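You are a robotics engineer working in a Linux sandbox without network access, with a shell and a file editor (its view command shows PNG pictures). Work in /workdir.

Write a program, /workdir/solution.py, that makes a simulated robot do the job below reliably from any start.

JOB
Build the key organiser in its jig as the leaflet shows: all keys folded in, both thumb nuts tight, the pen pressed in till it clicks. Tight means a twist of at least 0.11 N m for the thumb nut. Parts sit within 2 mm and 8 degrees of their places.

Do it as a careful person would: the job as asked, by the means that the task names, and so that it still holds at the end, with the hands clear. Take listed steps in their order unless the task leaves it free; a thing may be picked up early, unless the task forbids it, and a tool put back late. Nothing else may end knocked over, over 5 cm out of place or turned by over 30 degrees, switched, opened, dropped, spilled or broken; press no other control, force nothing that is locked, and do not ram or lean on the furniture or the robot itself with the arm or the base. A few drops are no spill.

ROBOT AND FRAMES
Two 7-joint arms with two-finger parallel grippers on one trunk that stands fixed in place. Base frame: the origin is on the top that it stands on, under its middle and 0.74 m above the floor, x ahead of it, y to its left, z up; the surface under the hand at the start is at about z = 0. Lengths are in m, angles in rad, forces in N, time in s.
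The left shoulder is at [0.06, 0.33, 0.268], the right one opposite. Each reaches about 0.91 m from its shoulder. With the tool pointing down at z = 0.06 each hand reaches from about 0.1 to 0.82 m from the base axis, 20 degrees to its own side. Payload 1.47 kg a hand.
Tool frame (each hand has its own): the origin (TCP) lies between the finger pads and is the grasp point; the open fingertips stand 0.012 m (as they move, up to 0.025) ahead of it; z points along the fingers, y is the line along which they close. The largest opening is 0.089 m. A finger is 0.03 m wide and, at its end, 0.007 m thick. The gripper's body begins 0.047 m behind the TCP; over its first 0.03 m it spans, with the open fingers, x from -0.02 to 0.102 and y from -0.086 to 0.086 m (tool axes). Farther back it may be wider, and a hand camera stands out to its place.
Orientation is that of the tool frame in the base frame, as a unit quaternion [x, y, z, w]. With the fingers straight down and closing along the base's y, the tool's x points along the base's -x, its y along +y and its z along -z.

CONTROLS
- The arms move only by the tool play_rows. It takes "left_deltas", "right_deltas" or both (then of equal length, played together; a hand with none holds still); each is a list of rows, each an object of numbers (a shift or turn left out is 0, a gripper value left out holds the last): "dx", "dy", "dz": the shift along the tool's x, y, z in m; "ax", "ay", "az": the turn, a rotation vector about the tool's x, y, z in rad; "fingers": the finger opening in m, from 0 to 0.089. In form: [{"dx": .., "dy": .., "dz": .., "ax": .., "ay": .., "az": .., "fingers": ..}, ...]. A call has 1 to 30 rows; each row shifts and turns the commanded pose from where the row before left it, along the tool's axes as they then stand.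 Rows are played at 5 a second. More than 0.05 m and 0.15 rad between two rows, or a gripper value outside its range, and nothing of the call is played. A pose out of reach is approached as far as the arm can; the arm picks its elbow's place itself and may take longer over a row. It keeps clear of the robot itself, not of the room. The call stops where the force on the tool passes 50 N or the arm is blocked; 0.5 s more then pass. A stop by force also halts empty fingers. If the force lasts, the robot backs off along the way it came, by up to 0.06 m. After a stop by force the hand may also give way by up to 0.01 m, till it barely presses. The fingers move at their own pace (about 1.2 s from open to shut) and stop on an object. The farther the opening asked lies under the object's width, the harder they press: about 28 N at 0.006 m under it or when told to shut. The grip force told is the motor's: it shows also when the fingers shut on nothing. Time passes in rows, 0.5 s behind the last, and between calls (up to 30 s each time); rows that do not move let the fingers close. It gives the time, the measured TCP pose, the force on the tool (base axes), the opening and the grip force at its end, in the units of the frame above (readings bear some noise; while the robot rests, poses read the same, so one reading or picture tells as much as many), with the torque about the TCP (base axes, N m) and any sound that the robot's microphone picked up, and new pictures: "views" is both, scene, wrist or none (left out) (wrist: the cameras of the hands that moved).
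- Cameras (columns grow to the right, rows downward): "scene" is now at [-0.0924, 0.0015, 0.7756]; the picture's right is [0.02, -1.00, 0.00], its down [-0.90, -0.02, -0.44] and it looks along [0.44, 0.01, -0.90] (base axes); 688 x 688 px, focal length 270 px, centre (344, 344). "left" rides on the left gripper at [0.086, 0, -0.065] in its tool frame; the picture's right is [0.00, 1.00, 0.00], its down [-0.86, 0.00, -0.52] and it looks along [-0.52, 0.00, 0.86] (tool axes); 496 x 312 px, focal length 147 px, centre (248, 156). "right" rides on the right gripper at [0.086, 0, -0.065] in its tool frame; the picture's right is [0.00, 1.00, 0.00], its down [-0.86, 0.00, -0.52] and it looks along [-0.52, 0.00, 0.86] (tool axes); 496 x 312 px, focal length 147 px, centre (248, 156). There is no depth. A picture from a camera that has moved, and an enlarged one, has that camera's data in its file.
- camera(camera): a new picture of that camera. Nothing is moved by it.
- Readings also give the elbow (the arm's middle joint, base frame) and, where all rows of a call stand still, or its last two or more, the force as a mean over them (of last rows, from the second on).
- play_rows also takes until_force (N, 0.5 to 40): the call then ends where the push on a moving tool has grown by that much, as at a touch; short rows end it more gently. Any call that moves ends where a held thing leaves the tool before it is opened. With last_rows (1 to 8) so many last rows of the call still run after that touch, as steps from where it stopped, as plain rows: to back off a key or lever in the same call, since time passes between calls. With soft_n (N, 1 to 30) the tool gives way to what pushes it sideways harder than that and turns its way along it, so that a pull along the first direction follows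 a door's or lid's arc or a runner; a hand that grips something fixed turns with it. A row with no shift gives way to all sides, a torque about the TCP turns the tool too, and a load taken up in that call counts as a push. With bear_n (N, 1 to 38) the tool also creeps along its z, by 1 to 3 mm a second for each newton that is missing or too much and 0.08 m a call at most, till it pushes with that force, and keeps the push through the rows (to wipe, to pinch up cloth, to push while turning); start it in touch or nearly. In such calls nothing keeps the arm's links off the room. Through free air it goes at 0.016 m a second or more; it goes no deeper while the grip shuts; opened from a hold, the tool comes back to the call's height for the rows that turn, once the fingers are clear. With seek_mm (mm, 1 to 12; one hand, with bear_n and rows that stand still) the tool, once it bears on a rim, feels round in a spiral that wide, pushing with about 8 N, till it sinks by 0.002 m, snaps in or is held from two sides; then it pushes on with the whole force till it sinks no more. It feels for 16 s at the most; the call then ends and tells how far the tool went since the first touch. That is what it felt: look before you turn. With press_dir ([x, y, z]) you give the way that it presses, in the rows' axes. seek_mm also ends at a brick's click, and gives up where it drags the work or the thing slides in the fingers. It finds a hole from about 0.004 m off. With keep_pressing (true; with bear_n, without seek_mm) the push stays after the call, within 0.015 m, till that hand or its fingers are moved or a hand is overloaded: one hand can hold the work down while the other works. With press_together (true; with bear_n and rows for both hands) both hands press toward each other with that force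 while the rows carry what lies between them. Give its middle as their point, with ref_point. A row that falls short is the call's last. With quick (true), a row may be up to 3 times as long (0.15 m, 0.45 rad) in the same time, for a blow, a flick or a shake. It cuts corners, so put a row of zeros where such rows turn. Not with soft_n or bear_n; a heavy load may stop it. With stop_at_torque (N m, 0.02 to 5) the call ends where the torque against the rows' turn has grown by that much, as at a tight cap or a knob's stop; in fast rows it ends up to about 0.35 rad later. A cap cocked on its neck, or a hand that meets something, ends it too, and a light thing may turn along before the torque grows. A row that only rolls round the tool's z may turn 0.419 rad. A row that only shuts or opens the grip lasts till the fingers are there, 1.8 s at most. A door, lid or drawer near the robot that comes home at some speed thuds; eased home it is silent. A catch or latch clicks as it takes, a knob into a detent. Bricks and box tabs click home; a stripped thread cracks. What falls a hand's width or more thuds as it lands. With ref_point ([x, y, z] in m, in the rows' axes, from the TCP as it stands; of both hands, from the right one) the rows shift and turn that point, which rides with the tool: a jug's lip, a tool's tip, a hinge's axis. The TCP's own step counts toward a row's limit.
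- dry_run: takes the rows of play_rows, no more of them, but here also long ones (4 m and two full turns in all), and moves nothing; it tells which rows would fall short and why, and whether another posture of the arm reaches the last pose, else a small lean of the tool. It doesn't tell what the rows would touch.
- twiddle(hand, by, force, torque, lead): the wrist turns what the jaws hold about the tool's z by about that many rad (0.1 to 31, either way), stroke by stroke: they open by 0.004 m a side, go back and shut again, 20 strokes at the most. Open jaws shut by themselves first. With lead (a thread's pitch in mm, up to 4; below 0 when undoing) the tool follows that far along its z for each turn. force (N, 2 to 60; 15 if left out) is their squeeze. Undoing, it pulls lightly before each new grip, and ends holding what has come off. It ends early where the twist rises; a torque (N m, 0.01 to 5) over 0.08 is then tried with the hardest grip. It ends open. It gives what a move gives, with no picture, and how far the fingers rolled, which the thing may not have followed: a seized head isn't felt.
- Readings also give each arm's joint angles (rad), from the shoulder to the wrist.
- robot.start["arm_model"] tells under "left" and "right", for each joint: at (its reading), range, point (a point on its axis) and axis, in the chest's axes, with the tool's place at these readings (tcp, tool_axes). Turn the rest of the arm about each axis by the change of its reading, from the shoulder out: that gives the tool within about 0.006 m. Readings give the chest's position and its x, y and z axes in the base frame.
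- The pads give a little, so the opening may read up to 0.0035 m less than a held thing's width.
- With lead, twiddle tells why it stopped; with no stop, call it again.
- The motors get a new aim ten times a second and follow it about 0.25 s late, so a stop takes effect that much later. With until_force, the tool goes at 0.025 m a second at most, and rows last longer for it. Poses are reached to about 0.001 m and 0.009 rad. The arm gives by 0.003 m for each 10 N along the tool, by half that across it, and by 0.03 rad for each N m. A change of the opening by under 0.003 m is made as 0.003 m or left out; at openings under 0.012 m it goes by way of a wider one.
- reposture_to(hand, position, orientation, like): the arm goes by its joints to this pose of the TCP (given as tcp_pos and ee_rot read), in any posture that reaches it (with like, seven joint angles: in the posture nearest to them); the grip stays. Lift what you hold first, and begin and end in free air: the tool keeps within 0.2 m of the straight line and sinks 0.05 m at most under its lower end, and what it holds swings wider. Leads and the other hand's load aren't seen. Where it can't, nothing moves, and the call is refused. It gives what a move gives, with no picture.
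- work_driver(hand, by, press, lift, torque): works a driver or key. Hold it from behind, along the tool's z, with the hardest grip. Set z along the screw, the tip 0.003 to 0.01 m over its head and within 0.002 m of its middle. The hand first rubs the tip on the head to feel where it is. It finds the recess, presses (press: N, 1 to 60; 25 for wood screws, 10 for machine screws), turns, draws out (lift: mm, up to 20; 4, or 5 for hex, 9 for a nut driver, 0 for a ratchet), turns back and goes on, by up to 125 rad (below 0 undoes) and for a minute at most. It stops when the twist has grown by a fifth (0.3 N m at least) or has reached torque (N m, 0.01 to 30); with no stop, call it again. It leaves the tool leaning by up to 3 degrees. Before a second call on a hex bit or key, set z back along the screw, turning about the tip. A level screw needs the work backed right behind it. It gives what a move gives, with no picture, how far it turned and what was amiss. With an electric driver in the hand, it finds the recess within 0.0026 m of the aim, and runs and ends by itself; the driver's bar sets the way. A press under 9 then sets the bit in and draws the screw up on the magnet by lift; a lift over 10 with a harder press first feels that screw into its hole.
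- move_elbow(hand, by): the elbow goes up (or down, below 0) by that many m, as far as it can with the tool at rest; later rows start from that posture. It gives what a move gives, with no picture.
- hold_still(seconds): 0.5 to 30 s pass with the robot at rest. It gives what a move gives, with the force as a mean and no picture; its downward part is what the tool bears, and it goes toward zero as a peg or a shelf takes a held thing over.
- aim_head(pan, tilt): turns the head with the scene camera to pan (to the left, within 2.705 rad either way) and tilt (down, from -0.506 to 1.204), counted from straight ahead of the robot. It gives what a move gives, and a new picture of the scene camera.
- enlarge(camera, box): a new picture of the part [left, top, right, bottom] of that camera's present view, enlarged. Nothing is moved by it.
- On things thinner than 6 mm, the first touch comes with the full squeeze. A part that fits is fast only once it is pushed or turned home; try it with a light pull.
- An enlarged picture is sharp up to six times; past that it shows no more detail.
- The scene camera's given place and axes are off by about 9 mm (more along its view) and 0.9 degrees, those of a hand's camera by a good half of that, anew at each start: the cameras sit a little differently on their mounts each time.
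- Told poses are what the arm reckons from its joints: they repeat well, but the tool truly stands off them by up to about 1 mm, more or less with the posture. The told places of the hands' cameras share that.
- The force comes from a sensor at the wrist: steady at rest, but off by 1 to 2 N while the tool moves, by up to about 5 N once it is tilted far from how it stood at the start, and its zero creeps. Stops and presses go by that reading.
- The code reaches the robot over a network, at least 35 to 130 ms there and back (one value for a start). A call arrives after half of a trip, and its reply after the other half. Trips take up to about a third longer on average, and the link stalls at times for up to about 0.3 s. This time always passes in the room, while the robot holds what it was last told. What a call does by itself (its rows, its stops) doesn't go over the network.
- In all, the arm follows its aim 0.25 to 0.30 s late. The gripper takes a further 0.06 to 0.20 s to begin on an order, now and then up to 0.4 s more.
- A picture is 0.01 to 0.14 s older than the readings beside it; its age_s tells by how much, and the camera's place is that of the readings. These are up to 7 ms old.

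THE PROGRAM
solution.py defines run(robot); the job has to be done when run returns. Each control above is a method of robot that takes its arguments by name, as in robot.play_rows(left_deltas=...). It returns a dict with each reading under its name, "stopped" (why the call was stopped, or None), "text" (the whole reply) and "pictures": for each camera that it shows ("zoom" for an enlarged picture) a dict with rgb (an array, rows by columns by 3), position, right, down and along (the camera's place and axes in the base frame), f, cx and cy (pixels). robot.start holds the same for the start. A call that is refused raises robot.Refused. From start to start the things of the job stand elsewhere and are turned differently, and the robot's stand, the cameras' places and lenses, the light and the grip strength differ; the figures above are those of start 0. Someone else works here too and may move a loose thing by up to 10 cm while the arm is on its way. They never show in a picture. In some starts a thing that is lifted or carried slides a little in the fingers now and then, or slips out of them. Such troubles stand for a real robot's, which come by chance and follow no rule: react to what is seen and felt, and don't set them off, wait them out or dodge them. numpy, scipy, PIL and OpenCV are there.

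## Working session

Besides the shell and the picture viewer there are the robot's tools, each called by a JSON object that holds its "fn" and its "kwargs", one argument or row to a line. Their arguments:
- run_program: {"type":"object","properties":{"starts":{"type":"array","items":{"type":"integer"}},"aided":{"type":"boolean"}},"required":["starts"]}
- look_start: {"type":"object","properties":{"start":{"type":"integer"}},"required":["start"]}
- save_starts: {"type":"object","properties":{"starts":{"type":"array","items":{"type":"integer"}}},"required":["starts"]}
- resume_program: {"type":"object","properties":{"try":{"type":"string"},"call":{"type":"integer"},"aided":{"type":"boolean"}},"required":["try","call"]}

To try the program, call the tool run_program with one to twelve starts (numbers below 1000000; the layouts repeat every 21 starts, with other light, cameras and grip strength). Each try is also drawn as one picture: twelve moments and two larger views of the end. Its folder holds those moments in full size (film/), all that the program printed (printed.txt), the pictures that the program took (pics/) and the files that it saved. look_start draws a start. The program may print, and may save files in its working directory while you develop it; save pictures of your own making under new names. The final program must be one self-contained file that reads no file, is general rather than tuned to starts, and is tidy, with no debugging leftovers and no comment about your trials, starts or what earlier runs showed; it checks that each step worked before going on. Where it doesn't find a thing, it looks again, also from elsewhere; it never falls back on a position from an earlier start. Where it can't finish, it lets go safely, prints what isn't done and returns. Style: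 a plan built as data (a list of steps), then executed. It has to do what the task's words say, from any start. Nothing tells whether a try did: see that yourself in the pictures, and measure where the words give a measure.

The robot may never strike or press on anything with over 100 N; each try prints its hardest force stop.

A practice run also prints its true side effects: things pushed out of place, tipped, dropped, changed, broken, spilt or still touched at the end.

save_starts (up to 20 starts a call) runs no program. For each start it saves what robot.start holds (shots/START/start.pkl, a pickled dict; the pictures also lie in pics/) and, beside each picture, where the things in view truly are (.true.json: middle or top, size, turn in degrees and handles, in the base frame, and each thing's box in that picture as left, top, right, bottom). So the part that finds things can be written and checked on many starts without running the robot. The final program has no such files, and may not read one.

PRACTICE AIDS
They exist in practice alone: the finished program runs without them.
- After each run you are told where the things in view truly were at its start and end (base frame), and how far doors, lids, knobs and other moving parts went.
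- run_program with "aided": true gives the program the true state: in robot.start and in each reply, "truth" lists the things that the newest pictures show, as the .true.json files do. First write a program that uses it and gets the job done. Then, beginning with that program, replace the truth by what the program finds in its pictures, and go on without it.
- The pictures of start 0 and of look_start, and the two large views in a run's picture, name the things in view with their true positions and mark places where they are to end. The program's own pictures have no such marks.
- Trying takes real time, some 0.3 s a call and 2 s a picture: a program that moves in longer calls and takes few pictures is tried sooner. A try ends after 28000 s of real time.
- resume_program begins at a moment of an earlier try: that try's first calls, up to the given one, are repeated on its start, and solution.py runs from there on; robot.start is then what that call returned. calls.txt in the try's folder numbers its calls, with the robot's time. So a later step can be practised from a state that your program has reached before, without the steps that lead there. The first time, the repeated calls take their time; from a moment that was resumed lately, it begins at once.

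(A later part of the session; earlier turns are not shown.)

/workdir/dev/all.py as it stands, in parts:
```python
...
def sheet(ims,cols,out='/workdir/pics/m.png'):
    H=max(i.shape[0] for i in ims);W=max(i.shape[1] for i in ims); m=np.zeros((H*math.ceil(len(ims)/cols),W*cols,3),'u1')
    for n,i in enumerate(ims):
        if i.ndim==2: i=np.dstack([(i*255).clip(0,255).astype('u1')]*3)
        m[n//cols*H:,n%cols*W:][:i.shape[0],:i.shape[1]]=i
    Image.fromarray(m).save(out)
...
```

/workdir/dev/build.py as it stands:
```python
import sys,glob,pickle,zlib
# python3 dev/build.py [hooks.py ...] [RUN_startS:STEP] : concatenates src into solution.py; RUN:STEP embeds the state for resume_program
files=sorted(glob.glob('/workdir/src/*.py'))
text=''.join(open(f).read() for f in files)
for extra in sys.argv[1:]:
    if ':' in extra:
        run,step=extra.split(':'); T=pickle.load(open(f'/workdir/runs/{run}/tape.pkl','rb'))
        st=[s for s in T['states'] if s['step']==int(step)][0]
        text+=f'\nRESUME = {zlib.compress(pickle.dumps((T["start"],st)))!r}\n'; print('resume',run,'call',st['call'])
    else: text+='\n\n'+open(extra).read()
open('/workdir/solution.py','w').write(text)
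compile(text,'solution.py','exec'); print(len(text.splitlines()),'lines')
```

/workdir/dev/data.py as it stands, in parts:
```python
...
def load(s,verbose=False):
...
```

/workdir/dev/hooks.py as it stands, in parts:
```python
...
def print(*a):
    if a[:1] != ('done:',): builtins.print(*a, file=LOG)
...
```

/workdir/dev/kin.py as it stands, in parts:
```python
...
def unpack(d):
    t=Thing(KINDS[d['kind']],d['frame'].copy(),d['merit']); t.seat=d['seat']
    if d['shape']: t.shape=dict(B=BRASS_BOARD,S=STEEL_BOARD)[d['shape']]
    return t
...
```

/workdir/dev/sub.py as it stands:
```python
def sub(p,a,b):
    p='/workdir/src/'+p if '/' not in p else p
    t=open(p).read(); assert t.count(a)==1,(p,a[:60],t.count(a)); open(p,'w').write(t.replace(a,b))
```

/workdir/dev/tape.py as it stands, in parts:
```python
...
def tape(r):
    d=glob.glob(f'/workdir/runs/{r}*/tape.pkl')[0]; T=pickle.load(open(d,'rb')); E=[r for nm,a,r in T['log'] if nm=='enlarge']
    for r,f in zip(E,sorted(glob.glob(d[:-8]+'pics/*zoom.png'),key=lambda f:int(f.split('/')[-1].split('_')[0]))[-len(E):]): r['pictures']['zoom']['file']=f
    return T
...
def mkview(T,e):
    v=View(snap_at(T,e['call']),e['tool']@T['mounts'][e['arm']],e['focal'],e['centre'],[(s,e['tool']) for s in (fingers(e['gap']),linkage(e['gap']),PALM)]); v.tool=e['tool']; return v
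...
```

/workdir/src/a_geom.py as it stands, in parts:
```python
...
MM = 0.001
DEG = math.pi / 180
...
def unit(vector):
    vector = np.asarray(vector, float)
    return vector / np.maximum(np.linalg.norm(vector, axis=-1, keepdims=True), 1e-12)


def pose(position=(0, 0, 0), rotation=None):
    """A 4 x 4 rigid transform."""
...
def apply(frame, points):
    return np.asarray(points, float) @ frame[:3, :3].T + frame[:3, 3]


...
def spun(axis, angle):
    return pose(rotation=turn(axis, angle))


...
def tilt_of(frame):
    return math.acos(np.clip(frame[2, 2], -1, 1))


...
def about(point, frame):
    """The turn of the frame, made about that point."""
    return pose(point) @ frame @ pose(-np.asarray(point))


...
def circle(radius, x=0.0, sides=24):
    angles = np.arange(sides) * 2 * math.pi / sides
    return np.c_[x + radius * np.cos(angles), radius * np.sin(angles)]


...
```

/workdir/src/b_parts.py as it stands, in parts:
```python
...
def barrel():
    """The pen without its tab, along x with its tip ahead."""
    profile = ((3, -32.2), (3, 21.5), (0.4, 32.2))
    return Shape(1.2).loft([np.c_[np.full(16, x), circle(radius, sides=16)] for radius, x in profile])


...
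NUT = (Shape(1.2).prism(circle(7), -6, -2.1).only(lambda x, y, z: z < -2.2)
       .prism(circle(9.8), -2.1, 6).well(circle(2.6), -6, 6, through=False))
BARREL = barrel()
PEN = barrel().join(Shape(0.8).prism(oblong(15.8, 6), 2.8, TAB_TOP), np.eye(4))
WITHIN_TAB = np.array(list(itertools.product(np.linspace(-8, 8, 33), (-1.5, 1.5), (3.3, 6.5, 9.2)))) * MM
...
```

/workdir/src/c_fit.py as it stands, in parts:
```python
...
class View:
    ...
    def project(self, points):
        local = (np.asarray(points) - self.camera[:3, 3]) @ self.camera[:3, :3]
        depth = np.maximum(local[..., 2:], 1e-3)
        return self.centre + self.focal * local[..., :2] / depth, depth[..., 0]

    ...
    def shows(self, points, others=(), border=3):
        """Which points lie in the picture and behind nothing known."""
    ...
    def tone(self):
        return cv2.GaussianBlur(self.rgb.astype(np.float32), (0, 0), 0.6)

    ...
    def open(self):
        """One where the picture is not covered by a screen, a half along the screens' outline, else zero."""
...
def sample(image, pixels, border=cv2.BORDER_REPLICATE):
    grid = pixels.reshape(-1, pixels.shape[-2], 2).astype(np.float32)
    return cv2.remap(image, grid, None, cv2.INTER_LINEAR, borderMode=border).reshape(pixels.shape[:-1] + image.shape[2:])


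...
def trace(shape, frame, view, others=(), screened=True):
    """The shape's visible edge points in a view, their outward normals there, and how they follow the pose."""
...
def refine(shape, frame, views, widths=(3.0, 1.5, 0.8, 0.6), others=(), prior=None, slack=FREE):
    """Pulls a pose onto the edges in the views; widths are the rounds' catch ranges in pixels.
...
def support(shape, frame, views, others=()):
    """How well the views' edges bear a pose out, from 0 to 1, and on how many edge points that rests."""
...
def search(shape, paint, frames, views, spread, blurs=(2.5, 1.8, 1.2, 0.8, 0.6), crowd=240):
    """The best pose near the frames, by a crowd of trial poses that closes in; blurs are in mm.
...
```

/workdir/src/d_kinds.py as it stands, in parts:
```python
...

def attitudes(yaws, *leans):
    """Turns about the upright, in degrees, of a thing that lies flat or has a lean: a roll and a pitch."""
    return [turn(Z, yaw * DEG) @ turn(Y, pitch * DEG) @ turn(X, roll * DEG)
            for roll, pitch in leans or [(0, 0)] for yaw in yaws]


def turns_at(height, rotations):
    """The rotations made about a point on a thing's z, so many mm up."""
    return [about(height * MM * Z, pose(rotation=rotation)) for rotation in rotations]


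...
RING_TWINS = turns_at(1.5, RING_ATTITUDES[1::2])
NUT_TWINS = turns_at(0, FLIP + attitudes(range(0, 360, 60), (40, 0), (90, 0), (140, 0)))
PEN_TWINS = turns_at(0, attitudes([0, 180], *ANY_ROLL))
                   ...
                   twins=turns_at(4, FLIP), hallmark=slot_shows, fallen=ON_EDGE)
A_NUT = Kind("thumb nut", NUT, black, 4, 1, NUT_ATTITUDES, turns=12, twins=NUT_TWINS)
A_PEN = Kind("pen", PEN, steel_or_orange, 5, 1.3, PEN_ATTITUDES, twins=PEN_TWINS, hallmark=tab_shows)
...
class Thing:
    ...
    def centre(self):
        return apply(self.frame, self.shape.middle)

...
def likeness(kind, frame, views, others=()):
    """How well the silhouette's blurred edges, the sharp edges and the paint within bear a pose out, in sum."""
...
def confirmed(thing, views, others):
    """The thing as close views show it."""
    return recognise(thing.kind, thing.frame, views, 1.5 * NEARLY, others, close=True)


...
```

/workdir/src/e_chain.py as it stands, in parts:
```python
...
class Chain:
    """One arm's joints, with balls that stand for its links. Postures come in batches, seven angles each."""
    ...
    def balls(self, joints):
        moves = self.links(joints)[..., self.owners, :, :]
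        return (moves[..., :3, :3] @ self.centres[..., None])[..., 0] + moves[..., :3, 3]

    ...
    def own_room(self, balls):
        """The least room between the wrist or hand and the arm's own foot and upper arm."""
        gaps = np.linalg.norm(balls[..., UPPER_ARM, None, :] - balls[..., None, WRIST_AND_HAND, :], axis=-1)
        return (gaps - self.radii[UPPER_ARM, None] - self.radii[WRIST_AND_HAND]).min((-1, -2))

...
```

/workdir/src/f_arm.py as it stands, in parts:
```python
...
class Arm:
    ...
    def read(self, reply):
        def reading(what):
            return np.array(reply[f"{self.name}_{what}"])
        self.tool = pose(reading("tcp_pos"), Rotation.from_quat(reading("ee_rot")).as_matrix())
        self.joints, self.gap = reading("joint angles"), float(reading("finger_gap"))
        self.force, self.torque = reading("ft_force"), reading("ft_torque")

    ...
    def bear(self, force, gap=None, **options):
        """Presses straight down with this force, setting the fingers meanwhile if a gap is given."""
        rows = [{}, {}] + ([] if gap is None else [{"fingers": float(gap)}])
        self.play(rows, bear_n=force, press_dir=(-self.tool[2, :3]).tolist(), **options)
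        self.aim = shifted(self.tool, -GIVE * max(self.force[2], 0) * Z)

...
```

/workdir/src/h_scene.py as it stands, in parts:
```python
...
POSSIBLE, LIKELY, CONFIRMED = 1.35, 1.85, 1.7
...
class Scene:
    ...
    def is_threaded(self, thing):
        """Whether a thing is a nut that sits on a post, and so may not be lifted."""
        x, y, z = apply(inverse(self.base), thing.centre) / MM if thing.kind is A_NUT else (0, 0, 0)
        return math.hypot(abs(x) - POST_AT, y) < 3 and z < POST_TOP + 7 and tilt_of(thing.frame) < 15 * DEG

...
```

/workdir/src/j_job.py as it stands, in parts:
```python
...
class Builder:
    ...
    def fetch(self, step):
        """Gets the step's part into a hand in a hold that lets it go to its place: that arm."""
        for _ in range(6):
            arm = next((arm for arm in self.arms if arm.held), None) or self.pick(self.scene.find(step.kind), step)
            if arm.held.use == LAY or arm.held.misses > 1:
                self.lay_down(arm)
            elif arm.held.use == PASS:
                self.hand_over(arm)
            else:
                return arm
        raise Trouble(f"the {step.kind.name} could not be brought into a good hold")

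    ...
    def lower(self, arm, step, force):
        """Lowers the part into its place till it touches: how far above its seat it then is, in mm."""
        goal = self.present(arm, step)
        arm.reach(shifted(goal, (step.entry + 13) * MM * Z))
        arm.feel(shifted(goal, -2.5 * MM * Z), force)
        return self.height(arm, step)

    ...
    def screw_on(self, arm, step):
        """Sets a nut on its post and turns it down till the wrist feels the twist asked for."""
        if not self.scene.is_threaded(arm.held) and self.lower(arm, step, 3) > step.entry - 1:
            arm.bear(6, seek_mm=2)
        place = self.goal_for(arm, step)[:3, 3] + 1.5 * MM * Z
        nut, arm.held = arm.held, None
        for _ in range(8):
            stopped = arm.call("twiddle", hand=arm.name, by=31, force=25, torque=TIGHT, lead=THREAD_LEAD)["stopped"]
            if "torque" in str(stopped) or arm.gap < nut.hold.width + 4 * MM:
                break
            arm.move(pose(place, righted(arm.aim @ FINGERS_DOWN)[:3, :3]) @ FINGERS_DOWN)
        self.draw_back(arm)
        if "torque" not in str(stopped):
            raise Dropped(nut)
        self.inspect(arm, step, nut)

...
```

View /workdir/pics/m.png

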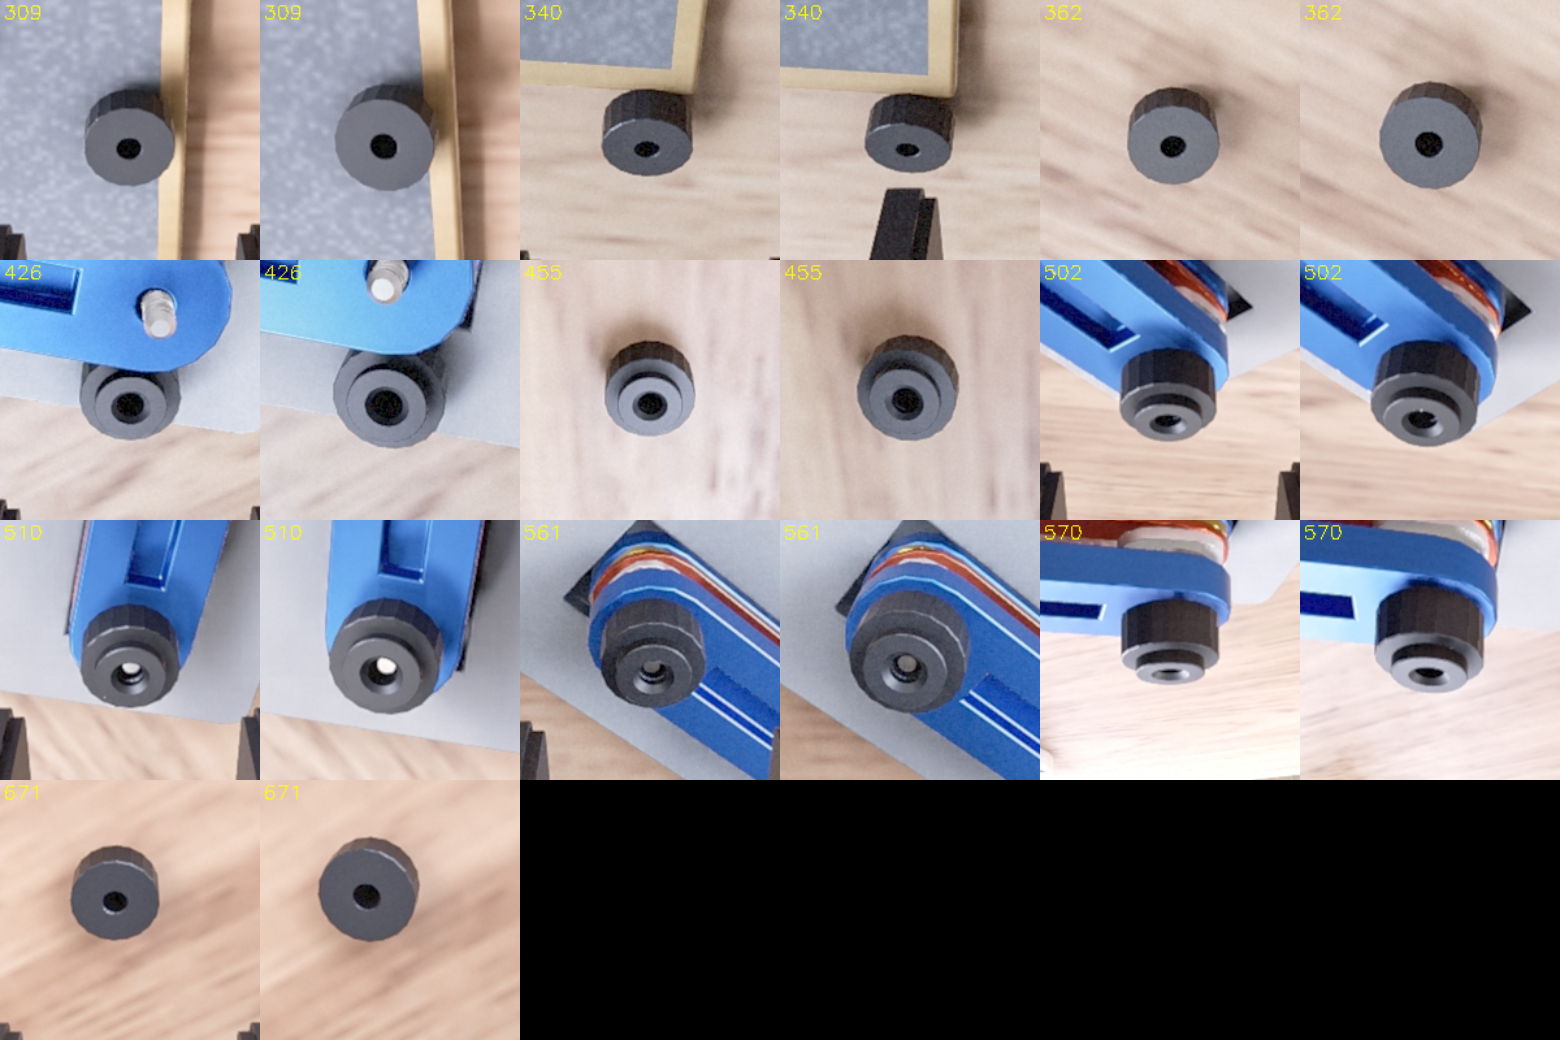

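```bash
cd /workdir && export OMP_NUM_THREADS=1 && cat > /tmp/a.py <<'E'
exec(open('/workdir/dev/kin.py').read())
T=tape('028_start15')
C=[v for v in T['views'] if v['why']=='confirm']
ims=[]
FACE=np.array([(x,y,6) for r in (4.2,5.6,7,8.4) for x,y in circle(r,sides=20)])*MM
def plain(frame,views,others):
    out=[]
    for v in views:
        pts=apply(frame,FACE); eye=unit(v.camera[:3,3]-frame[:3,3])
        if eye@frame[:3,2]<0.3: out.append(0); continue
        pts=pts[v.shows(pts,others)]
        g=sample(cv2.GaussianBlur(v.tone.mean(2),(0,0),1),v.project(pts)[0])[0] if 0 else sample(v.tone,v.project(pts)[0]).mean(-1)
        lo,mid,hi=np.percentile(g,(8,50,92)); out.append((hi-lo)/(mid+10))
    return np.round(out,2)
for a in range(0,len(C)-1,2):
    th=unpack(C[a]['thing'])
    if th.kind is not A_NUT: continue
    views=[mkview(T,e) for e in C[a:a+2]]
    others=[(t.shape,t.frame) for t in map(unpack,C[a]['loose']) if t.merit>LIKELY and not np.allclose(t.frame,th.frame)]
    seen=confirmed(th,views,others)
    fl=seen.frame@about(1.95*MM*Z,spun(X,math.pi))
    fl=refine(NUT,fl,views,(2,1.2,.8,.6),others)
    print(C[a]['call'],*['| t%d z%.1f like %.2f sup %.2f %s'%(tilt_of(fr)/DEG,fr[2,3]/MM,likeness(A_NUT,fr,views,others),support(NUT,fr,views,others)[0],plain(fr,views,others)) for fr in (seen.frame,fl)])
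    if C[a]['call'] in (455,510,426,502):
        for v in views:
            fr=fl if tilt_of(fl)>1.5 else seen.frame
            p=v.project(th.centre[None])[0][0].astype(int)
            im=np.pad(v.rgb,((60,60),(60,60),(0,0)))[p[1]:p[1]+120,p[0]:p[0]+120]
            im=cv2.resize((255*(im/255.)**0.55).astype('u1'),None,fx=3,fy=3)
            for q in trace(NUT,fr,v).pixels: cv2.circle(im,tuple(((q-p+60+.5)*3).astype(int).tolist()),1,(255,0,0),-1)
            ims.append(im)
sheet(ims,4)
E
python3 /tmp/a.py
```

```text
309 | t0 z14.2 like 2.14 sup 0.70 [0.05 0.1 ] | t179 z18.4 like 1.77 sup 0.49 [0 0]
340 | t20 z8.1 like 2.28 sup 0.67 [0.1  0.09] | t152 z9.6 like 2.06 sup 0.46 [0 0]
362 | t0 z6.3 like 2.14 sup 0.75 [0.08 0.08] | t179 z10.4 like 1.92 sup 0.56 [0 0]
426 | t0 z20.8 like 1.11 sup 0.46 [0.87 1.01] | t177 z24.2 like 0.94 sup 0.49 [0 0]
455 | t0 z4.8 like 2.13 sup 0.74 [0.9 0.8] | t179 z8.1 like 2.06 sup 0.72 [0 0]
502 | t1 z40.8 like 2.12 sup 0.59 [1.47 1.28] | t177 z43.9 like 2.05 sup 0.59 [0 0]
510 | t1 z40.5 like 2.17 sup 0.66 [0.74 0.77] | t178 z44.3 like 2.11 sup 0.64 [0 0]
561 | t178 z44.6 like 2.25 sup 0.65 [0 0] | t2 z41.0 like 2.22 sup 0.62 [1.05 0.89]
570 | t177 z43.6 like 2.01 sup 0.57 [0 0] | t0 z40.4 like 1.97 sup 0.50 [2.07 2.31]
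620 | t179 z44.2 like 2.20 sup 0.60 [0 0] | t1 z40.8 like 2.14 sup 0.55 [1.   0.62]
628 | t177 z44.0 like 2.00 sup 0.55 [0 0] | t0 z40.8 like 1.96 sup 0.50 [2.07 3.08]
650 | t87 z11.1 like 1.92 sup 0.59 [0 0] | t91 z11.4 like 1.48 sup 0.47 [0 0]
671 | t0 z6.2 like 2.36 sup 0.81 [0.06 0.07] | t177 z10.4 like 2.15 sup 0.59 [0 0]
```

View /workdir/pics/m.png

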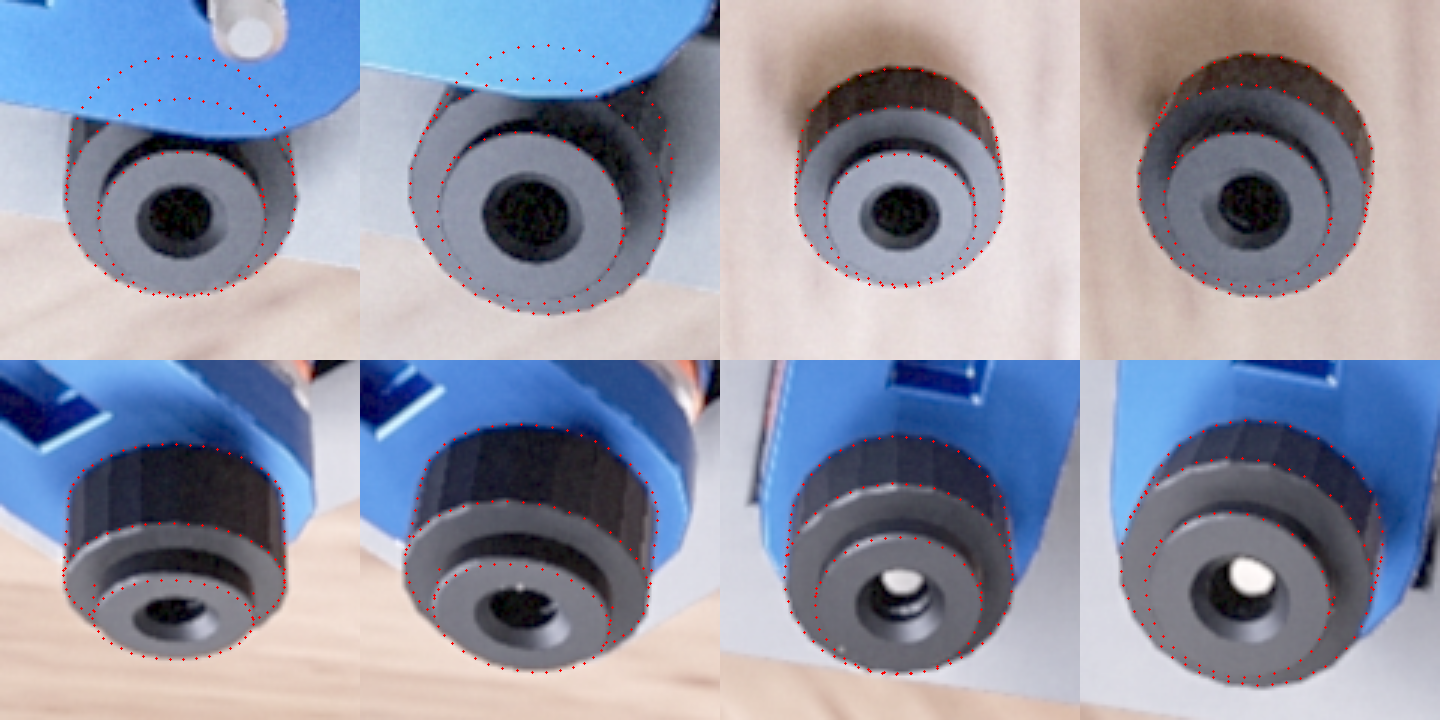

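```bash
cd /workdir && export OMP_NUM_THREADS=1 && grep -B7 "shut on nothing'" runs/026_start4/log.txt | cut -c1-220; echo; grep -h -A2 "of 7.8" runs/02[5-8]_start*/log.txt | grep -E "lowered|twiddle \{|bore" | sed -e "s/{'by'.*0.8}//" | cut -c1-135 | awk '/lowered/{printf "\n%s", substr($0,index($0,"to"),62); n=0; next} {if(n++<1) printf " | %s", substr($0,index($0,"["),50)}' | head -60
python3 - <<'E'
exec(open('/workdir/dev/sub.py').read())
sub('b_parts.py','''BARREL = barrel()
''','''ON_NUT = np.array([(x, y, 6) for radius in (4.2, 5.6, 7, 8.4) for x, y in circle(radius, sides=20)]) * MM
BARREL = barrel()
''')
sub('d_kinds.py','''def attitudes(yaws''','''def top_shows(frame, views, others):
    """Above zero if the nut's top face is seen to be plain, below zero if it is not, as the underside with its collar."""
    points, marks = apply(frame, ON_NUT), []
    for view in views:
        seen = points[view.shows(points, others)]
        if len(seen) > 30 and unit(view.camera[:3, 3] - frame[:3, 3]) @ frame[:3, 2] > 0.4:
            dark, middle, light = np.percentile(sample(view.tone, view.project(seen)[0]).mean(-1), (8, 50, 92))
            marks.append(np.clip(0.9 - 2 * (light - dark) / (middle + 10), -1, 0.4))
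    return sum(marks) / len(views)


def attitudes(yaws''')
sub('d_kinds.py',"NUT_TWINS = turns_at(0,","NUT_TWINS = turns_at(2,")
sub('d_kinds.py',"turns=12, twins=NUT_TWINS)","turns=12, twins=NUT_TWINS, hallmark=top_shows)")
E
sed -i 's/02\[5-7\]/02[5-9]/' dev/t_conf.py; python3 dev/build.py dev/hooks.py
(timeout 500 python3 dev/t_conf.py "thumb nut" 0/2 > /tmp/c0.txt 2>&1 &) ; timeout 500 python3 dev/t_conf.py "thumb nut" 1/2 > /tmp/c1.txt 2>&1; sleep 25; echo; cat /tmp/c0.txt /tmp/c1.txt | cut -c1-170
```

```text
 #424 over left fit cost 0.0 w20 lean0  [ 1.06 -0.01 -0.08  2.49  0.    0.66  1.51]
 #430 confirm left thumb n 2.12 [280, 0, 7] t0 0 err [0.03 0.75 0.69] t0 y19.0
 #433 closed gap 19.6 bite 5.5 grip-plan [ 0.19  0.07 -0.34]
 #444 held [ 0.4  -0.09 -0.03  0.15  0.73 -0.63] 0.60 gap 19.6 err [0.31 1.01 0.41] t0 y28.0
 #444 jig True [-1.31 -0.   -0.76 -0.08  0.2   0.07] z-0.1 sup 0.67 posts [-0.56  0.77] -0.11
 #446 lowered to 6.2 of 7.8 F [-0.4  1.7 -2.5] off [ 0.16 -0.09] t=664.7 err [1.04 0.64 0.71] t1 y28.0
  #447 twiddle stopped: the grip shut on nothing
  #447 twiddle {'by': 31, 'force': 25, 'torque': 0.16, 'lead': 0.8} 686.7 [239.  122.6  81.3] [0.0, -0.1, 0.9] [0.01, -0.03, 0.0] 0.0 ['fingers rolled: 5.061', 'strokes: 2', 'stopped: the grip shut on nothing']


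to 4.8 of 7.8 F [-0.7  0.2 -0.2] off [-0.05 -0.05] t=410.0 err | [ 226.5 -177.3   70.1] [-0.7, 0.5, -0.8] [-0.08, -
to 4.3 of 7.8 F [-1.3  0.1  0.4] off [ 0.44 -0.5 ] t=621.8 err | [ 302.6 -229.3   65.5] [-0.7, 0.5, -0.9] [-0.09, -
to 5.7 of 7.8 F [-0.4  0.6  1.1] off [0.1  0.16] t=369.4 err [ | [238.9 123.2  69.8] [-0.3, 0.0, 0.5] [-0.01, -0.03
to 5.0 of 7.8 F [-0.3 -0.5  1.2] off [-0.44  0.38] t=548.8 err | [327.9  94.2  68.8] [0.0, 0.0, 0.3] [0.0, 0.0, -0.
to 5.1 of 7.8 F [ 0.6 -0.7  0. ] off [ 0.14 -0.06] t=417.8 err | [134.4 -30.1  69.7] [-0.1, 0.4, 0.2] [-0.08, -0.03
to 5.4 of 7.8 F [-0.2  0.2  0.3] off [-0.03 -0.2 ] t=601.3 err | [206.  -94.7  68.7] [-0.1, -0.2, -0.2] [0.03, -0.0
to 10.0 of 7.8 F [ 0.4 -0.1  0.9] off [0.4 0.4] t=364.6 err [ 
to 5.2 of 7.8 F [0.2 0.  0.4] off [0.15 0.17] t=453.1 err [141 | [ 394.  -166.3   67.2] [-0.3, 0.9, 0.4] [-0.12, -0
to 4.8 of 7.8 F [0.4 0.4 0.7] off [0.26 0.23] t=653.6 err [-0. | [ 385.6 -259.7   70.6] [0.4, 0.4, 0.3] [-0.06, 0.0
to 5.1 of 7.8 F [-0.5 -0.1  0.3] off [0.31 0.11] t=599.0 err [ | [315.  129.   69.6] [-0.1, 0.0, -0.1] [0.01, -0.02
to 7.1 of 7.8 F [ 0.2 -0.2  0.8] off [-0.64 -1.04] t=825.5 err | [263.   50.6  69.8] [-0.8 -0.1  6.6] err [ 0.91 -0
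to 5.9 of 7.8 F [ 0.2 -0.5  0.5] off [-0.59 -0.2 ] t=488.4 err | [248.4 163.6  68.4] [0.0, -0.1, -0.1] [0.02, -0.01
to 5.2 of 7.8 F [-0.4  2.4  0.4] off [0.96 0.72] t=707.9 err [ | [232.6  71.5  71.9] [0.0, 0.3, 0.2] [-0.06, 0.02, 
to 6.2 of 7.8 F [-0.4  1.7 -2.5] off [ 0.16 -0.09] t=664.7 err | [239.  122.6  81.3] [0.0, -0.1, 0.9] [0.01, -0.03,
to 4.5 of 7.8 F [-0.2  0.2  0.9] off [-0.02  0.43] t=729.7 err | [237.9 125.7  71.2] [0.0, 0.3, 0.2] [-0.06, 0.0, 0
to 4.7 of 7.8 F [0.3 0.2 0.9] off [-0.46  0.82] t=926.8 err [- | [324.8  93.8  72.4] [-0.1, 0.0, 0.3] [-0.01, -0.01
to 5.6 of 7.8 F [ 0.1 -0.5  0.6] off [0.68 0.08] t=546.2 err [ | [172.  -24.9  67.7] [-0.1, -0.3, -0.1] [0.06, 0.0,
to 5.7 of 7.8 F [ 0.  -0.1  0.1] off [-0.23  0.37] t=749.4 err | [ 224.2 -103.5   67.4] [-0.9, -0.8, -0.8] [0.12, -
to 5.1 of 7.8 F [-0.2 -0.7  1.3] off [-0.41 -0.15] t=523.5 err | [233.9  89.7  70. ] [0.0, -0.1, 0.8] [0.01, -0.02,
to 6.2 of 7.8 F [ 0.1 -0.3  1.4] off [-0.68  0.8 ] t=729.0 err | [326.   74.4  68.2] [0.0, -0.1, 1.0] [-0.01, -0.04
to 4.9 of 7.8 F [-0.1  0.3  1. ] off [ 0.29 -0.07] t=564.8 err | [244.2  46.5  65.1] [-0.6, 0.3, 0.3] [-0.05, -0.1,
to 4.5 of 7.8 F [-1.5  0.7  1.5] off [ 0.04 -0.01] t=784.6 err | [198.6 -35.2  70.2] [-0.8, 0.0, 0.6] [-0.01, -0.11
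to 5.1 of 7.8 F [-0.2  0.5  0.4] off [0.88 0.36] t=386.5 err [ | [224.7 135.4  71.3] [-0.4, 1.1, 0.0] [-0.16, -0.07
to 6.6 of 7.8 F [-0.3  0.8  0.7] off [-0.28  0.57] t=604.6 err | [290.1  66.5  69.8] [-0.6, 1.0, -0.1] [-0.12, -0.1
to 5.5 of 7.8 F [-0.4 -0.5  0.2] off [ 0.04 -1.25] t=395.8 err | [410.3 101.7  67.9] [0.0, -0.6, -0.4] [0.1, 0.02, 
to 7.1 of 7.8 F [ 0.9  1.3 -2.7] off [0.47 0.63] t=672.1 err [ | [321.2  72.1  71.3] [-1.2  1.8  6.1] err [0.44 1.0
to 5.0 of 7.8 F [-0.5  0.   0.3] off [-0.16  1.19] t=446.9 err | [323.2 149.6  69.1] [-0.4, -0.2, -0.2] [0.02, -0.0
to 5.3 of 7.8 F [-0.6  0.4  0.5] off [-0.04 -0.02] t=641.1 err | [237.2 110.5  69.1] [-0.5, 0.2, -0.3] [-0.01, -0.1
to 5.4 of 7.8 F [0.1 0.2 0.9] off [-0.03 -0.72] t=600.5 err [- | [207.8 180.3  71.9] [0.5, -0.4, 0.4] [0.05, 0.07, 
to 5.0 of 7.8 F [ 0.  -0.1  1. ] off [-0.16 -0.06] t=813.8 err | [262.1 103.8  67.4] [0.5, 0.0, 0.4] [0.0, 0.06, 0.
to 4.8 of 7.8 F [0.4 0.3 0. ] off [0.05 0.37] t=393.8 err [0.4 | [ 217.8 -142.6   68.5] [0.6, 0.3, -0.8] [-0.05, 0.
to 5.1 of 7.8 F [0.9 0.3 0.1] off [-0.16  0.22] t=640.7 err [0 | [ 287.8 -206.6   69.6] [0.7, 0.2, -0.7] [-0.04, 0.
to 4.2 of 7.8 F [-0.1  0.6  0.5] off [0.13 0.3 ] t=394.5 err [ | [ 393.9 -165.5   68.6] [-0.4, 0.4, 0.4] [-0.05, -0
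to 4.6 of 7.8 F [0.5 0.5 0.6] off [-0.1  -0.35] t=580.6 err [- | [ 379.8 -257.7   70.2] [0.1, 0.5, 0.2] [-0.07, 0.0
to 6.0 of 7.8 F [0.1 0.3 0.4] off [-0.55  0.  ] t=476.0 err [0 | [316.  128.5  70.4] [-0.3, -0.1, 0.1] [0.01, -0.04
to 5.6 of 7.8 F [-0.2  0.1  0.6] off [0.04 0.46] t=699.7 err [ | [263.6  52.2  67.8] [0.0, 0.1, -0.2] [-0.01, 0.01,
to 6.3 of 7.8 F [0.8 0.1 0.9] off [-0.18  0.42] t=426.0 err [  | [338.5 117.8  70.1] [0.4, 0.7, 0.4] [-0.11, 0.05, 
to 4.5 of 7.8 F [0.8 0.7 1.7] off [ 0.28 -0.32] t=618.5 err [  | [243.9 106.   70. ] [0.5, 1.1, 0.2] [-0.17, 0.07, 
to 4.4 of 7.8 F [-0.6  0.1  0.5] off [-0.04  0.07] t=397.7 err | [311.8 138.4  68.8] [-0.3, -0.1, 0.0] [0.01, -0.06
to 5.9 of 7.8 F [ 2.2  1.4 -2.1] off [1.15 0.62] t=617.0 err [ | [246.5  69.   71.5] [-0.8, 1.0, 0.8] [-0.15, -0.11
to -1.9 of 7.8 F [-1.2  0.5  0.7] off [-0.65  0.46] t=835.9 er | [252.2  68.6  66.4] [-1.1, 0.8, 0.5] [-0.12, -0.17
to 3.0 of 7.8 F [-0.3  0.2  0.8] off [ 0.3  -0.34] t=1696.4 er | [250.3  67.7  65. ] [-0.6, -0.3, 0.1] [0.07, -0.12
to 5.8 of 7.8 F [-0.1 -0.5  0.8] off [1.09 0.01] t=422.7 err [ | [374.6 145.3  73.3] [0.3, 0.2, 0.5] [-0.04, 0.06, 
to 8.3 of 7.8 F [-0.5  0.1  0.4] off [-0.18 -0.09] t=614.2 err | [398.   54.   70.6] [-3.8 -0.3  6.4] err [-1.13  0
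to 5.7 of 7.8 F [-0.3  0.2  1.3] off [0.53 0.48] t=422.5 err [ | [ 392.9 -188.3   74.9] [-0.1, 0.4, 0.4] [-0.05, -0
to 5.3 of 7.8 F [-0.2  0.   0.5] off [ 0.17 -0.53] t=633.2 err | [ 379.8 -281.3   69.9] [-0.6, 0.3, 0.4] [-0.06, -0
to 5.9 of 7.8 F [-1.8  0.6  1.9] off [ 0.9  -0.71] t=455.8 err | [407.7 174.4  68.2] [0.1, 0.5, 0.3] [-0.05, 0.01, 
to 5.1 of 7.8 F [0.  0.4 0.8] off [-0.32  0.6 ] t=655.1 err [- | [370.8  88.2  70.9] [-0.2, 0.5, 0.0] [-0.07, -0.03
to 8.3 of 7.8 F [ 0.1 -0.2  0.1] off [ 0.01 -0.34] t=424.5 err | [429.1  82.4  69.3] [-5.8  3.4  8.3] err [0.38 1.9
to 4.6 of 7.8 F [-0.8 -0.1  0. ] off [ 0.17 -0.35] t=633.0 err | [334.4  72.9  69.9] [-1.0, -0.5, -0.2] [0.08, -0.12402 lines

  028_start15 426 thumb n 0.97 [231, 85, 24] t180 y-180 sup 0.45 [-0.3  0.1  0.4] true tilt 180
thumb nut 39 [0.28 0.2  0.36 0.05 2.87 0.65 2.08] min [0.97 0.45]
  ghost 027_start10 387 thumb n 0.70 [384, -249, 10] t90 y-178 sup 0.22
thumb nut 39 [0.32 0.36 0.42 0.04 2.86 0.66 2.1 ] min [2.06 0.51]
```

```bash
cd /workdir && export OMP_NUM_THREADS=1 && python3 - <<'E'
exec(open('/workdir/dev/sub.py').read())
sub('j_job.py','''        if not self.scene.is_threaded(arm.held) and self.lower(arm, step, 3) > step.entry - 1:
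            arm.bear(6, seek_mm=2)
''','''        if not self.scene.is_threaded(arm.held):
            if self.lower(arm, step, 3) > step.entry - 1:
                arm.bear(6, seek_mm=2)
            else:
                arm.bear(4)
''')
sub('j_job.py',"        for _ in range(8):\n            stopped","        for _ in range(6):\n            stopped")
E
awk '/STEP 11/{f=1} f' runs/028_start11/log.txt | cut -c1-260 | head -60;  awk '/STEP 11/{f=1} f' runs/028_start16/log.txt | cut -c1-200 | head -30
```

```text
STEP 11
 #438 over right pass cost 2.6 w62 lean13 floor [ 0.78 -0.36  0.03  2.8  -0.26  0.83  0.98]
 #445 confirm right pen 2.80 [282, -166, 7] t102 89 err [ 0.55  1.7  -1.07] t124 y90.0
 #449 over left pass cost 5.2 w62 lean39 floor [ 1.33  0.28  0.04  2.18 -1.1   0.72  2.28]
 #456 confirm left pen 2.53 [283, -166, 11] t90 90 err [1.72 1.75 2.69] t124 y90.0
  #459 play_rows stopped: stopped in row 3 (left hand): the held thing left the tool; the commanded pose is now the measured one
  #461 play_rows says ['left hand out of reach, approached as far as the arm can: row 1 (row 1: the arm would meet the other arm; short by 0.007 m and 0.0 rad)']
the fingers did not close on the pen as they should
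  #462 play_rows says ['left hand out of reach, approached as far as the arm can: row 1 (row 1: the arm would meet the other arm; short by 0.025 m and 0.0 rad)']
  #463 reposture_to refused: it found no way there; nothing moved
  #464 reposture_to refused: it found no way there; nothing moved
  #465 reposture_to refused: it found no way there; nothing moved
  #466 reposture_to refused: it found no way there; nothing moved
  #468 reposture_to refused: it found no way there; nothing moved
  #469 reposture_to refused: it found no way there; nothing moved
 #479 stock ['pen 2.01 [283, -157, 10] t71']
 #482 over right lay cost 7.0 w14 lean22  [ 0.41 -0.59 -0.01  3.03  0.61  0.64  1.49]
 #489 confirm right pen 2.03 [281, -159, 10] t86 91 err [ 0.55 -0.59  1.74] t91 y90.0
 #493 over left pass cost 4.2 w62 lean12 floor [ 1.07  0.28  0.04  2.11  0.26  0.65 -2.23]
 #499 confirm left pen 2.97 [282, -156, 9] t72 89 err [1.54 1.62 0.71] t91 y90.0
 #502 over right lay cost 7.1 w42 lean0 floor [ 0.58 -0.41  0.02  2.88  0.02  0.68  0.85]
 #509 confirm right pen 2.18 [277, -156, 3] t90 85 err [-2.6   2.24 -4.99] t91 y90.0
 #511 over right lay cost 8.5 w14 lean22 floor [ 0.47 -0.6   0.    3.04  0.63  0.61  1.54]
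 #519 confirm right pen 2.11 [280, -157, 9] t102 91 err [0.38 1.26 0.74] t91 y90.0
 #522 closed gap 12.7 bite 3.5 grip-plan [ 0.19 -0.07  0.47]
 #531 laid pen 2.11 [300, -80, 18] t62
 #534 over left fit cost 2.3 w6 lean50  [ 0.46  0.06  0.16  2.47  1.25  0.9  -1.09]
 #541 confirm left pen 1.87 [311, -77, 17] t146 25 err [ 0.66  2.03 10.43] t0 y-158.0
 #545 over right lay cost 12.4 w7 lean0  [ 0.76 -0.07  0.02  2.55  0.    0.66  0.24]
 #552 confirm right pen 2.00 [312, -78, 15] t15 22 err [1.66 0.64 7.72] t0 y-158.0
the fingers did not close on the pen as they should
 #567 stock ['pen 2.06 [310, -79, 14] t0']
 #569 over left fit cost 0.4 w6 lean0  [ 0.99  0.23  0.03  2.18 -0.01  0.74 -1.74]
 #575 confirm left pen 3.06 [310, -79, 7] t0 -158 err [ 0.    0.04 -0.5 ] t0 y-158.0
 #578 closed gap 5.9 bite 3.5 grip-plan [0.22 0.03 0.36]
 #586 held [-1.61 -0.43  1.45 -0.89 -1.89 -0.02] 0.55 gap 5.9 err [ 1.14  1.   -1.56] t0 y-123.0
 #586 jig True [-0.32 -0.26  0.82 -0.19 -0.   -0.03] z0.8 sup 0.69 posts [-0.75 -0.33] 0.52
 #588 lowered to -0.9 of 4.5 F [0.3 0.1 1.1] off [ 1.04 -0.64] t=1116.3 err [ 0.91  0.65 -1.37] t2 y-123.0
  #589 play_rows stopped: stopped in row 2 (left hand): it sank and bears again, or is held from two sides; the commanded pose is now th
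  #589 play_rows says ['the left tool went since the first touch: [0.0007, 0.0022, -0.0014]', 'heard: snap']
 #589 bore 24 {'seek_mm': 3} [290.7  91.   64.7] [-1.4 -1.  -0.5] err [ 1.22  0.34 -2.58] t0 y-123.0
rss 521 calls 593 cpu 256 time 1127.8
STEP 11
 #395 over left pass cost 3.2 w62 lean0 floor [ 1.16  0.6   0.    1.61  0.    0.93 -1.83]
 #402 confirm left pen 3.10 [308, -223, 11] t66 99 err [ 1.24  0.81 -0.15] t90 y100.0
 #405 over right lay cost 6.8 w42 lean0 floor [ 0.33 -0.41  0.02  2.88  0.01  0.68  0.34]
 #412 confirm right pen 3.03 [306, -223, 11] t90 100 err [-0.91  1.38 -0.31] t90 y100.0
 #415 closed gap 62.5 bite 1.5 grip-plan [-1.99  0.09  0.62]
 #429 closed gap 5.9 bite 3.5 grip-plan [ 0.46  0.11 -0.61]
 #432 handed over
 #438 held [ 2.24 -0.23 -2.66 -0.18  1.22 -0.27] 0.64 gap 5.9 err [-0.2   0.1   1.63] t2 y103.0
 #438 jig True [ 0.8  -0.39  0.81 -0.05 -0.24  0.12] z0.2 sup 0.67 posts [0.21 0.69] -0.19
 #440 lowered to 3.3 of 4.5 F [0.1 0.4 1.5] off [-0.12 -0.04] t=858.8 err [0.05 0.63 1.19] t3 y103.0
  #441 play_rows says ['the left tool went since the first touch: [0.0, -0.0011, -0.0007]']
 #441 bore 24 {'seek_mm': 3} [384.7 100.   63.9] [1.9 5.2 7.1] err [ 0.57 -0.08  0.7 ] t0 y104.0
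 #446 jig True [-0.36 -0.15 -0.6  -0.03 -0.1   0.06] z-0.4 sup 0.68 posts [-0.19 -0.19] 0.12
 #446 lies True [0.76 0.65] [-0.1   0.09  0.66 -2.06 -3.96 -0.5 ]
 #446 seated True err [ 0.49  1.41 -1.79] t0 y104.0
  #452 play_rows says ['heard: snap']
 #452 bore 24 {} [386.1  99.3  70.4] [-6.3  5.5 21. ] None
rss 607 calls 455 cpu 137 time 889.2
```

```bash
cd /workdir && export OMP_NUM_THREADS=1 && cat > /tmp/a.py <<'E'
exec(open('/workdir/dev/kin.py').read())
import re
for run in sorted(glob.glob('/workdir/runs/02[6-8]_start*/tape.pkl')):
    T=pickle.load(open(run,'rb')); run=run.split('/')[-2]
    st=T['start']; chest=pose(st["chest position"], np.transpose(st["chest axes"]))
    ch={n:Chain(st['arm_model'][n],chest) for n in ('left','right')}
    last=st; prev=None
    for i,(nm,a,r) in enumerate(T['log']):
        if isinstance(r,dict) and 'left_joint angles' in r: last=r
        txt=r if isinstance(r,str) else r['text']
        m=re.search('would meet (the other arm|the robot.s body|itself)[^)]*',txt) or (isinstance(r,str) and re.search('.*',r))
        if m:
            B={n:ch[n].balls(np.array(last[n+'_joint angles'])) for n in ch}
            gaps=np.linalg.norm(B['left'][:,None]-B['right'],axis=-1)-ch['left'].radii[:,None]-ch['right'].radii
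            k=np.unravel_index(gaps.argmin(),gaps.shape)
            if prev!=(nm,round(gaps.min(),3)): print(run,i+1,nm,a.get('hand') or list(a)[0][:5],'gap %.0f'%(gaps.min()*1000),tuple(map(int,k)),'own',[round(ch[n].own_room(B[n])*1000) for n in ch],m.group(0)[:60])
            prev=(nm,round(gaps.min(),3))
E
python3 /tmp/a.py
```

```text
026_start11 107 reposture_to right gap 66 (15, 12) own [255, 288] it found no way there; nothing moved
026_start5 34 reposture_to right gap 424 (6, 6) own [214, 88] it found no way there; nothing moved
026_start5 157 reposture_to left gap 149 (12, 15) own [227, 181] it found no way there; nothing moved
026_start5 258 play_rows right gap -4 (3, 9) own [215, 282] would meet the other arm; short by 0.006 m and 0.035 rad
028_start1 390 reposture_to right gap 282 (12, 15) own [215, 84] it found no way there; nothing moved
028_start11 107 reposture_to right gap 66 (15, 12) own [255, 290] it found no way there; nothing moved
028_start11 461 play_rows left_ gap 16 (9, 4) own [285, 141] would meet the other arm; short by 0.007 m and 0.0 rad
028_start11 463 reposture_to right gap 16 (9, 4) own [285, 141] it found no way there; nothing moved
028_start11 468 reposture_to right gap 24 (9, 4) own [285, 123] it found no way there; nothing moved
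028_start19 440 play_rows left_ gap 50 (13, 15) own [39, 44] would meet the robot's body; short by 0.02 m and 0.0 rad
```

```bash
cd /workdir && export OMP_NUM_THREADS=1 && cat > /tmp/a.py <<'E'
exec(open('/workdir/dev/kin.py').read())
T=tape('028_start1')
for i in list(range(383,393))+list(range(399,403)):
    nm,a,r=T['log'][i]
    if nm=='reposture_to':
        print(i+1,a['hand'],np.round(a['position'],3),np.round(a['like'],2), r if isinstance(r,str) else 'ok')
    elif isinstance(r,dict) and 'left_joint angles' in r: print(i+1,nm,list(a)[:1],np.round(r['left_joint angles'],2),np.round(r['left_tcp_pos'],2),np.round(r['right_joint angles'],2),np.round(r['right_tcp_pos'],2))
print(T['states'][-1]['sides'])
E
python3 /tmp/a.py; sed -n 1,60p dev/kin.py
```

```text
384 play_rows ['right_deltas'] [ 0.01 -0.25 -0.01  2.23 -0.01  1.16  0.01] [0.46 0.33 0.25] [ 0.14 -0.19  0.01  2.78  0.01  0.52  0.24] [ 0.38 -0.28  0.07]
385 twiddle ['hand'] [ 0.01 -0.25 -0.01  2.23 -0.01  1.16  0.01] [0.46 0.33 0.25] [-0.27 -0.21  0.45  2.78  0.16  0.54  2.76] [ 0.38 -0.28  0.07]
386 play_rows ['right_deltas'] [ 0.01 -0.25 -0.01  2.23 -0.01  1.16  0.01] [0.46 0.33 0.25] [-0.27 -0.18  0.45  2.76  0.15  0.55  2.75] [ 0.38 -0.28  0.07]
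387 twiddle ['hand'] [ 0.01 -0.25 -0.01  2.23 -0.01  1.16  0.01] [0.46 0.33 0.25] [-0.23 -0.17  0.41  2.76  0.14  0.52  2.78] [ 0.38 -0.28  0.06]
388 play_rows ['right_deltas'] [ 0.01 -0.25 -0.01  2.23 -0.01  1.16  0.01] [0.46 0.33 0.25] [-0.23 -0.18  0.41  2.76  0.13  0.55  2.78] [ 0.38 -0.28  0.07]
389 twiddle ['hand'] [ 0.01 -0.25 -0.01  2.23 -0.01  1.16  0.01] [0.46 0.33 0.25] [ 0.11 -0.16  0.04  2.76  0.03  0.54 -0.2 ] [ 0.38 -0.28  0.07]
390 play_rows ['right_deltas'] [ 0.01 -0.25 -0.01  2.23 -0.01  1.16  0.01] [0.46 0.33 0.25] [ 0.11 -0.3   0.04  2.72  0.03  0.72 -0.2 ] [ 0.38 -0.28  0.11]
391 hold_still ['seconds'] [ 0.01 -0.25 -0.01  2.23 -0.01  1.16  0.01] [0.46 0.33 0.25] [ 0.11 -0.3   0.04  2.72  0.03  0.72 -0.2 ] [ 0.38 -0.28  0.11]
401 play_rows ['right_deltas'] [ 0.01 -0.25 -0.01  2.23 -0.01  1.16  0.01] [0.46 0.33 0.25] [-0.42 -0.35 -0.01  2.84  0.01  0.58  1.17] [ 0.34 -0.46  0.09]
402 hold_still ['seconds'] [ 0.01 -0.25 -0.01  2.23 -0.01  1.16  0.01] [0.46 0.33 0.25] [-0.42 -0.35 -0.02  2.84  0.01  0.59  1.16] [ 0.34 -0.46  0.09]
[np.float64(-0.8241640253156265), np.float64(0.4068784823395225)]
# kinematic stand-in for the robot: planning tests without pictures
exec(open('/workdir/dev/tape.py').read())
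import copy
def unpack(d):
    t=Thing(KINDS[d['kind']],d['frame'].copy(),d['merit']); t.seat=d['seat']
    if d['shape']: t.shape=dict(B=BRASS_BOARD,S=STEEL_BOARD)[d['shape']]
    return t
class Kin:
    class Refused(Exception): pass
    def __init__(s,start,reply=None):
        s.start=dict(start); s.start['pictures']={k:dict(p,rgb=np.zeros(p['rgb'] if isinstance(p['rgb'],tuple) else p['rgb'].shape,'u1')) for k,p in start['pictures'].items()}
        s.r=dict(reply or start); s.n=0; s.low=9
    def attach(s,b):
        s.b=b; s.arm={a.name:a for a in b.arms}
        for a in b.arms: a.read(s.r); a.aim=a.tool
    def put(s,h,tool,j):
        s.r=dict(s.r); s.r.update({h+'_tcp_pos':tool[:3,3].tolist(),h+'_ee_rot':quaternion(tool),h+'_joint angles':list(j),'stopped':None,'text':''}); s.n+=1; return s.r
    def reposture_to(s,hand,position,orientation,like): return s.put(hand,pose(position,Rotation.from_quat(orientation).as_matrix()),like)
    def walk(s,a):
        h='left' if 'left_deltas' in a else 'right'; arm=s.arm[h]; t=pose(s.r[h+'_tcp_pos'],Rotation.from_quat(s.r[h+'_ee_rot']).as_matrix()); j=np.array([s.r[h+'_joint angles']]); ok=True; gap=None
        for row in a[h+'_deltas']:
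            t=t@pose([row.get(c,0) for c in('dx','dy','dz')],turn([row.get(c,0) for c in('ax','ay','az')],1)); gap=row.get('fingers',gap)
        j,re=arm.chain.solve(t[None],j)
        return h,t,j[0],bool(re[0]),gap
    def dry_run(s,**a): return dict(text='' if s.walk(a)[3] else 'short')
    def play_rows(s,**a):
        h,t,j,ok,gap=s.walk(a)
        if not ok: s.short=getattr(s,'short',0)+1
        r=s.put(h,t,j)
        if gap is not None: r[h+'_finger_gap']=gap or getattr(s,'width',0)
        return r
    def hold_still(s,**a): return dict(s.r,stopped=None)
def builder_at(T,step,call=None):
    st=[x for x in T['states'] if x['step']==step][0]; call=call or st['call']
    reply=next(r for nm,a,r in T['log'][:call][::-1] if nm not in('enlarge','dry_run') and not isinstance(r,str))
    k=Kin(T['start'],reply); b=Builder(k,PLAN); k.attach(b); c=b.scene
    for a,m in zip(c.arms,st['mounts']): a.mount=m
    c.jig,c.base,c.mover.sides=unpack(st['jig']),st['base'],st['sides']
    c.boards,c.loose,c.built,c.mover.standing=([unpack(d) for d in st[x]] for x in('boards','loose','built','standing'))
    for bd in c.boards: c.homes.update(dict.fromkeys(BRASS_SET if bd.shape is BRASS_BOARD else STEEL_SET,bd))
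    for t in c.built: c.wanted[t.kind]-=1
    return b,k
def brief(t): return f'{t.kind.name[:7]} {t.merit:.2f} {(t.centre * 1000).round().astype(int).tolist()} t{tilt_of(t.frame) / DEG:.0f} y{yaw_of(t.frame)/DEG:.0f}'
def why(b,arm,chain):
    goals=np.array([chain]); out=[]
    for tw in TWISTS:
        j=arm.chain.seeds(goals[:,0],tw); row=[]
        for s in range(len(chain)):
            j,re=arm.chain.solve(goals[:,s],j); row.append((int(re[0]),(b.mover.rooms(arm,j)[0,1:]*1000).round().tolist()))
        out.append(row[-1])
    return out
```

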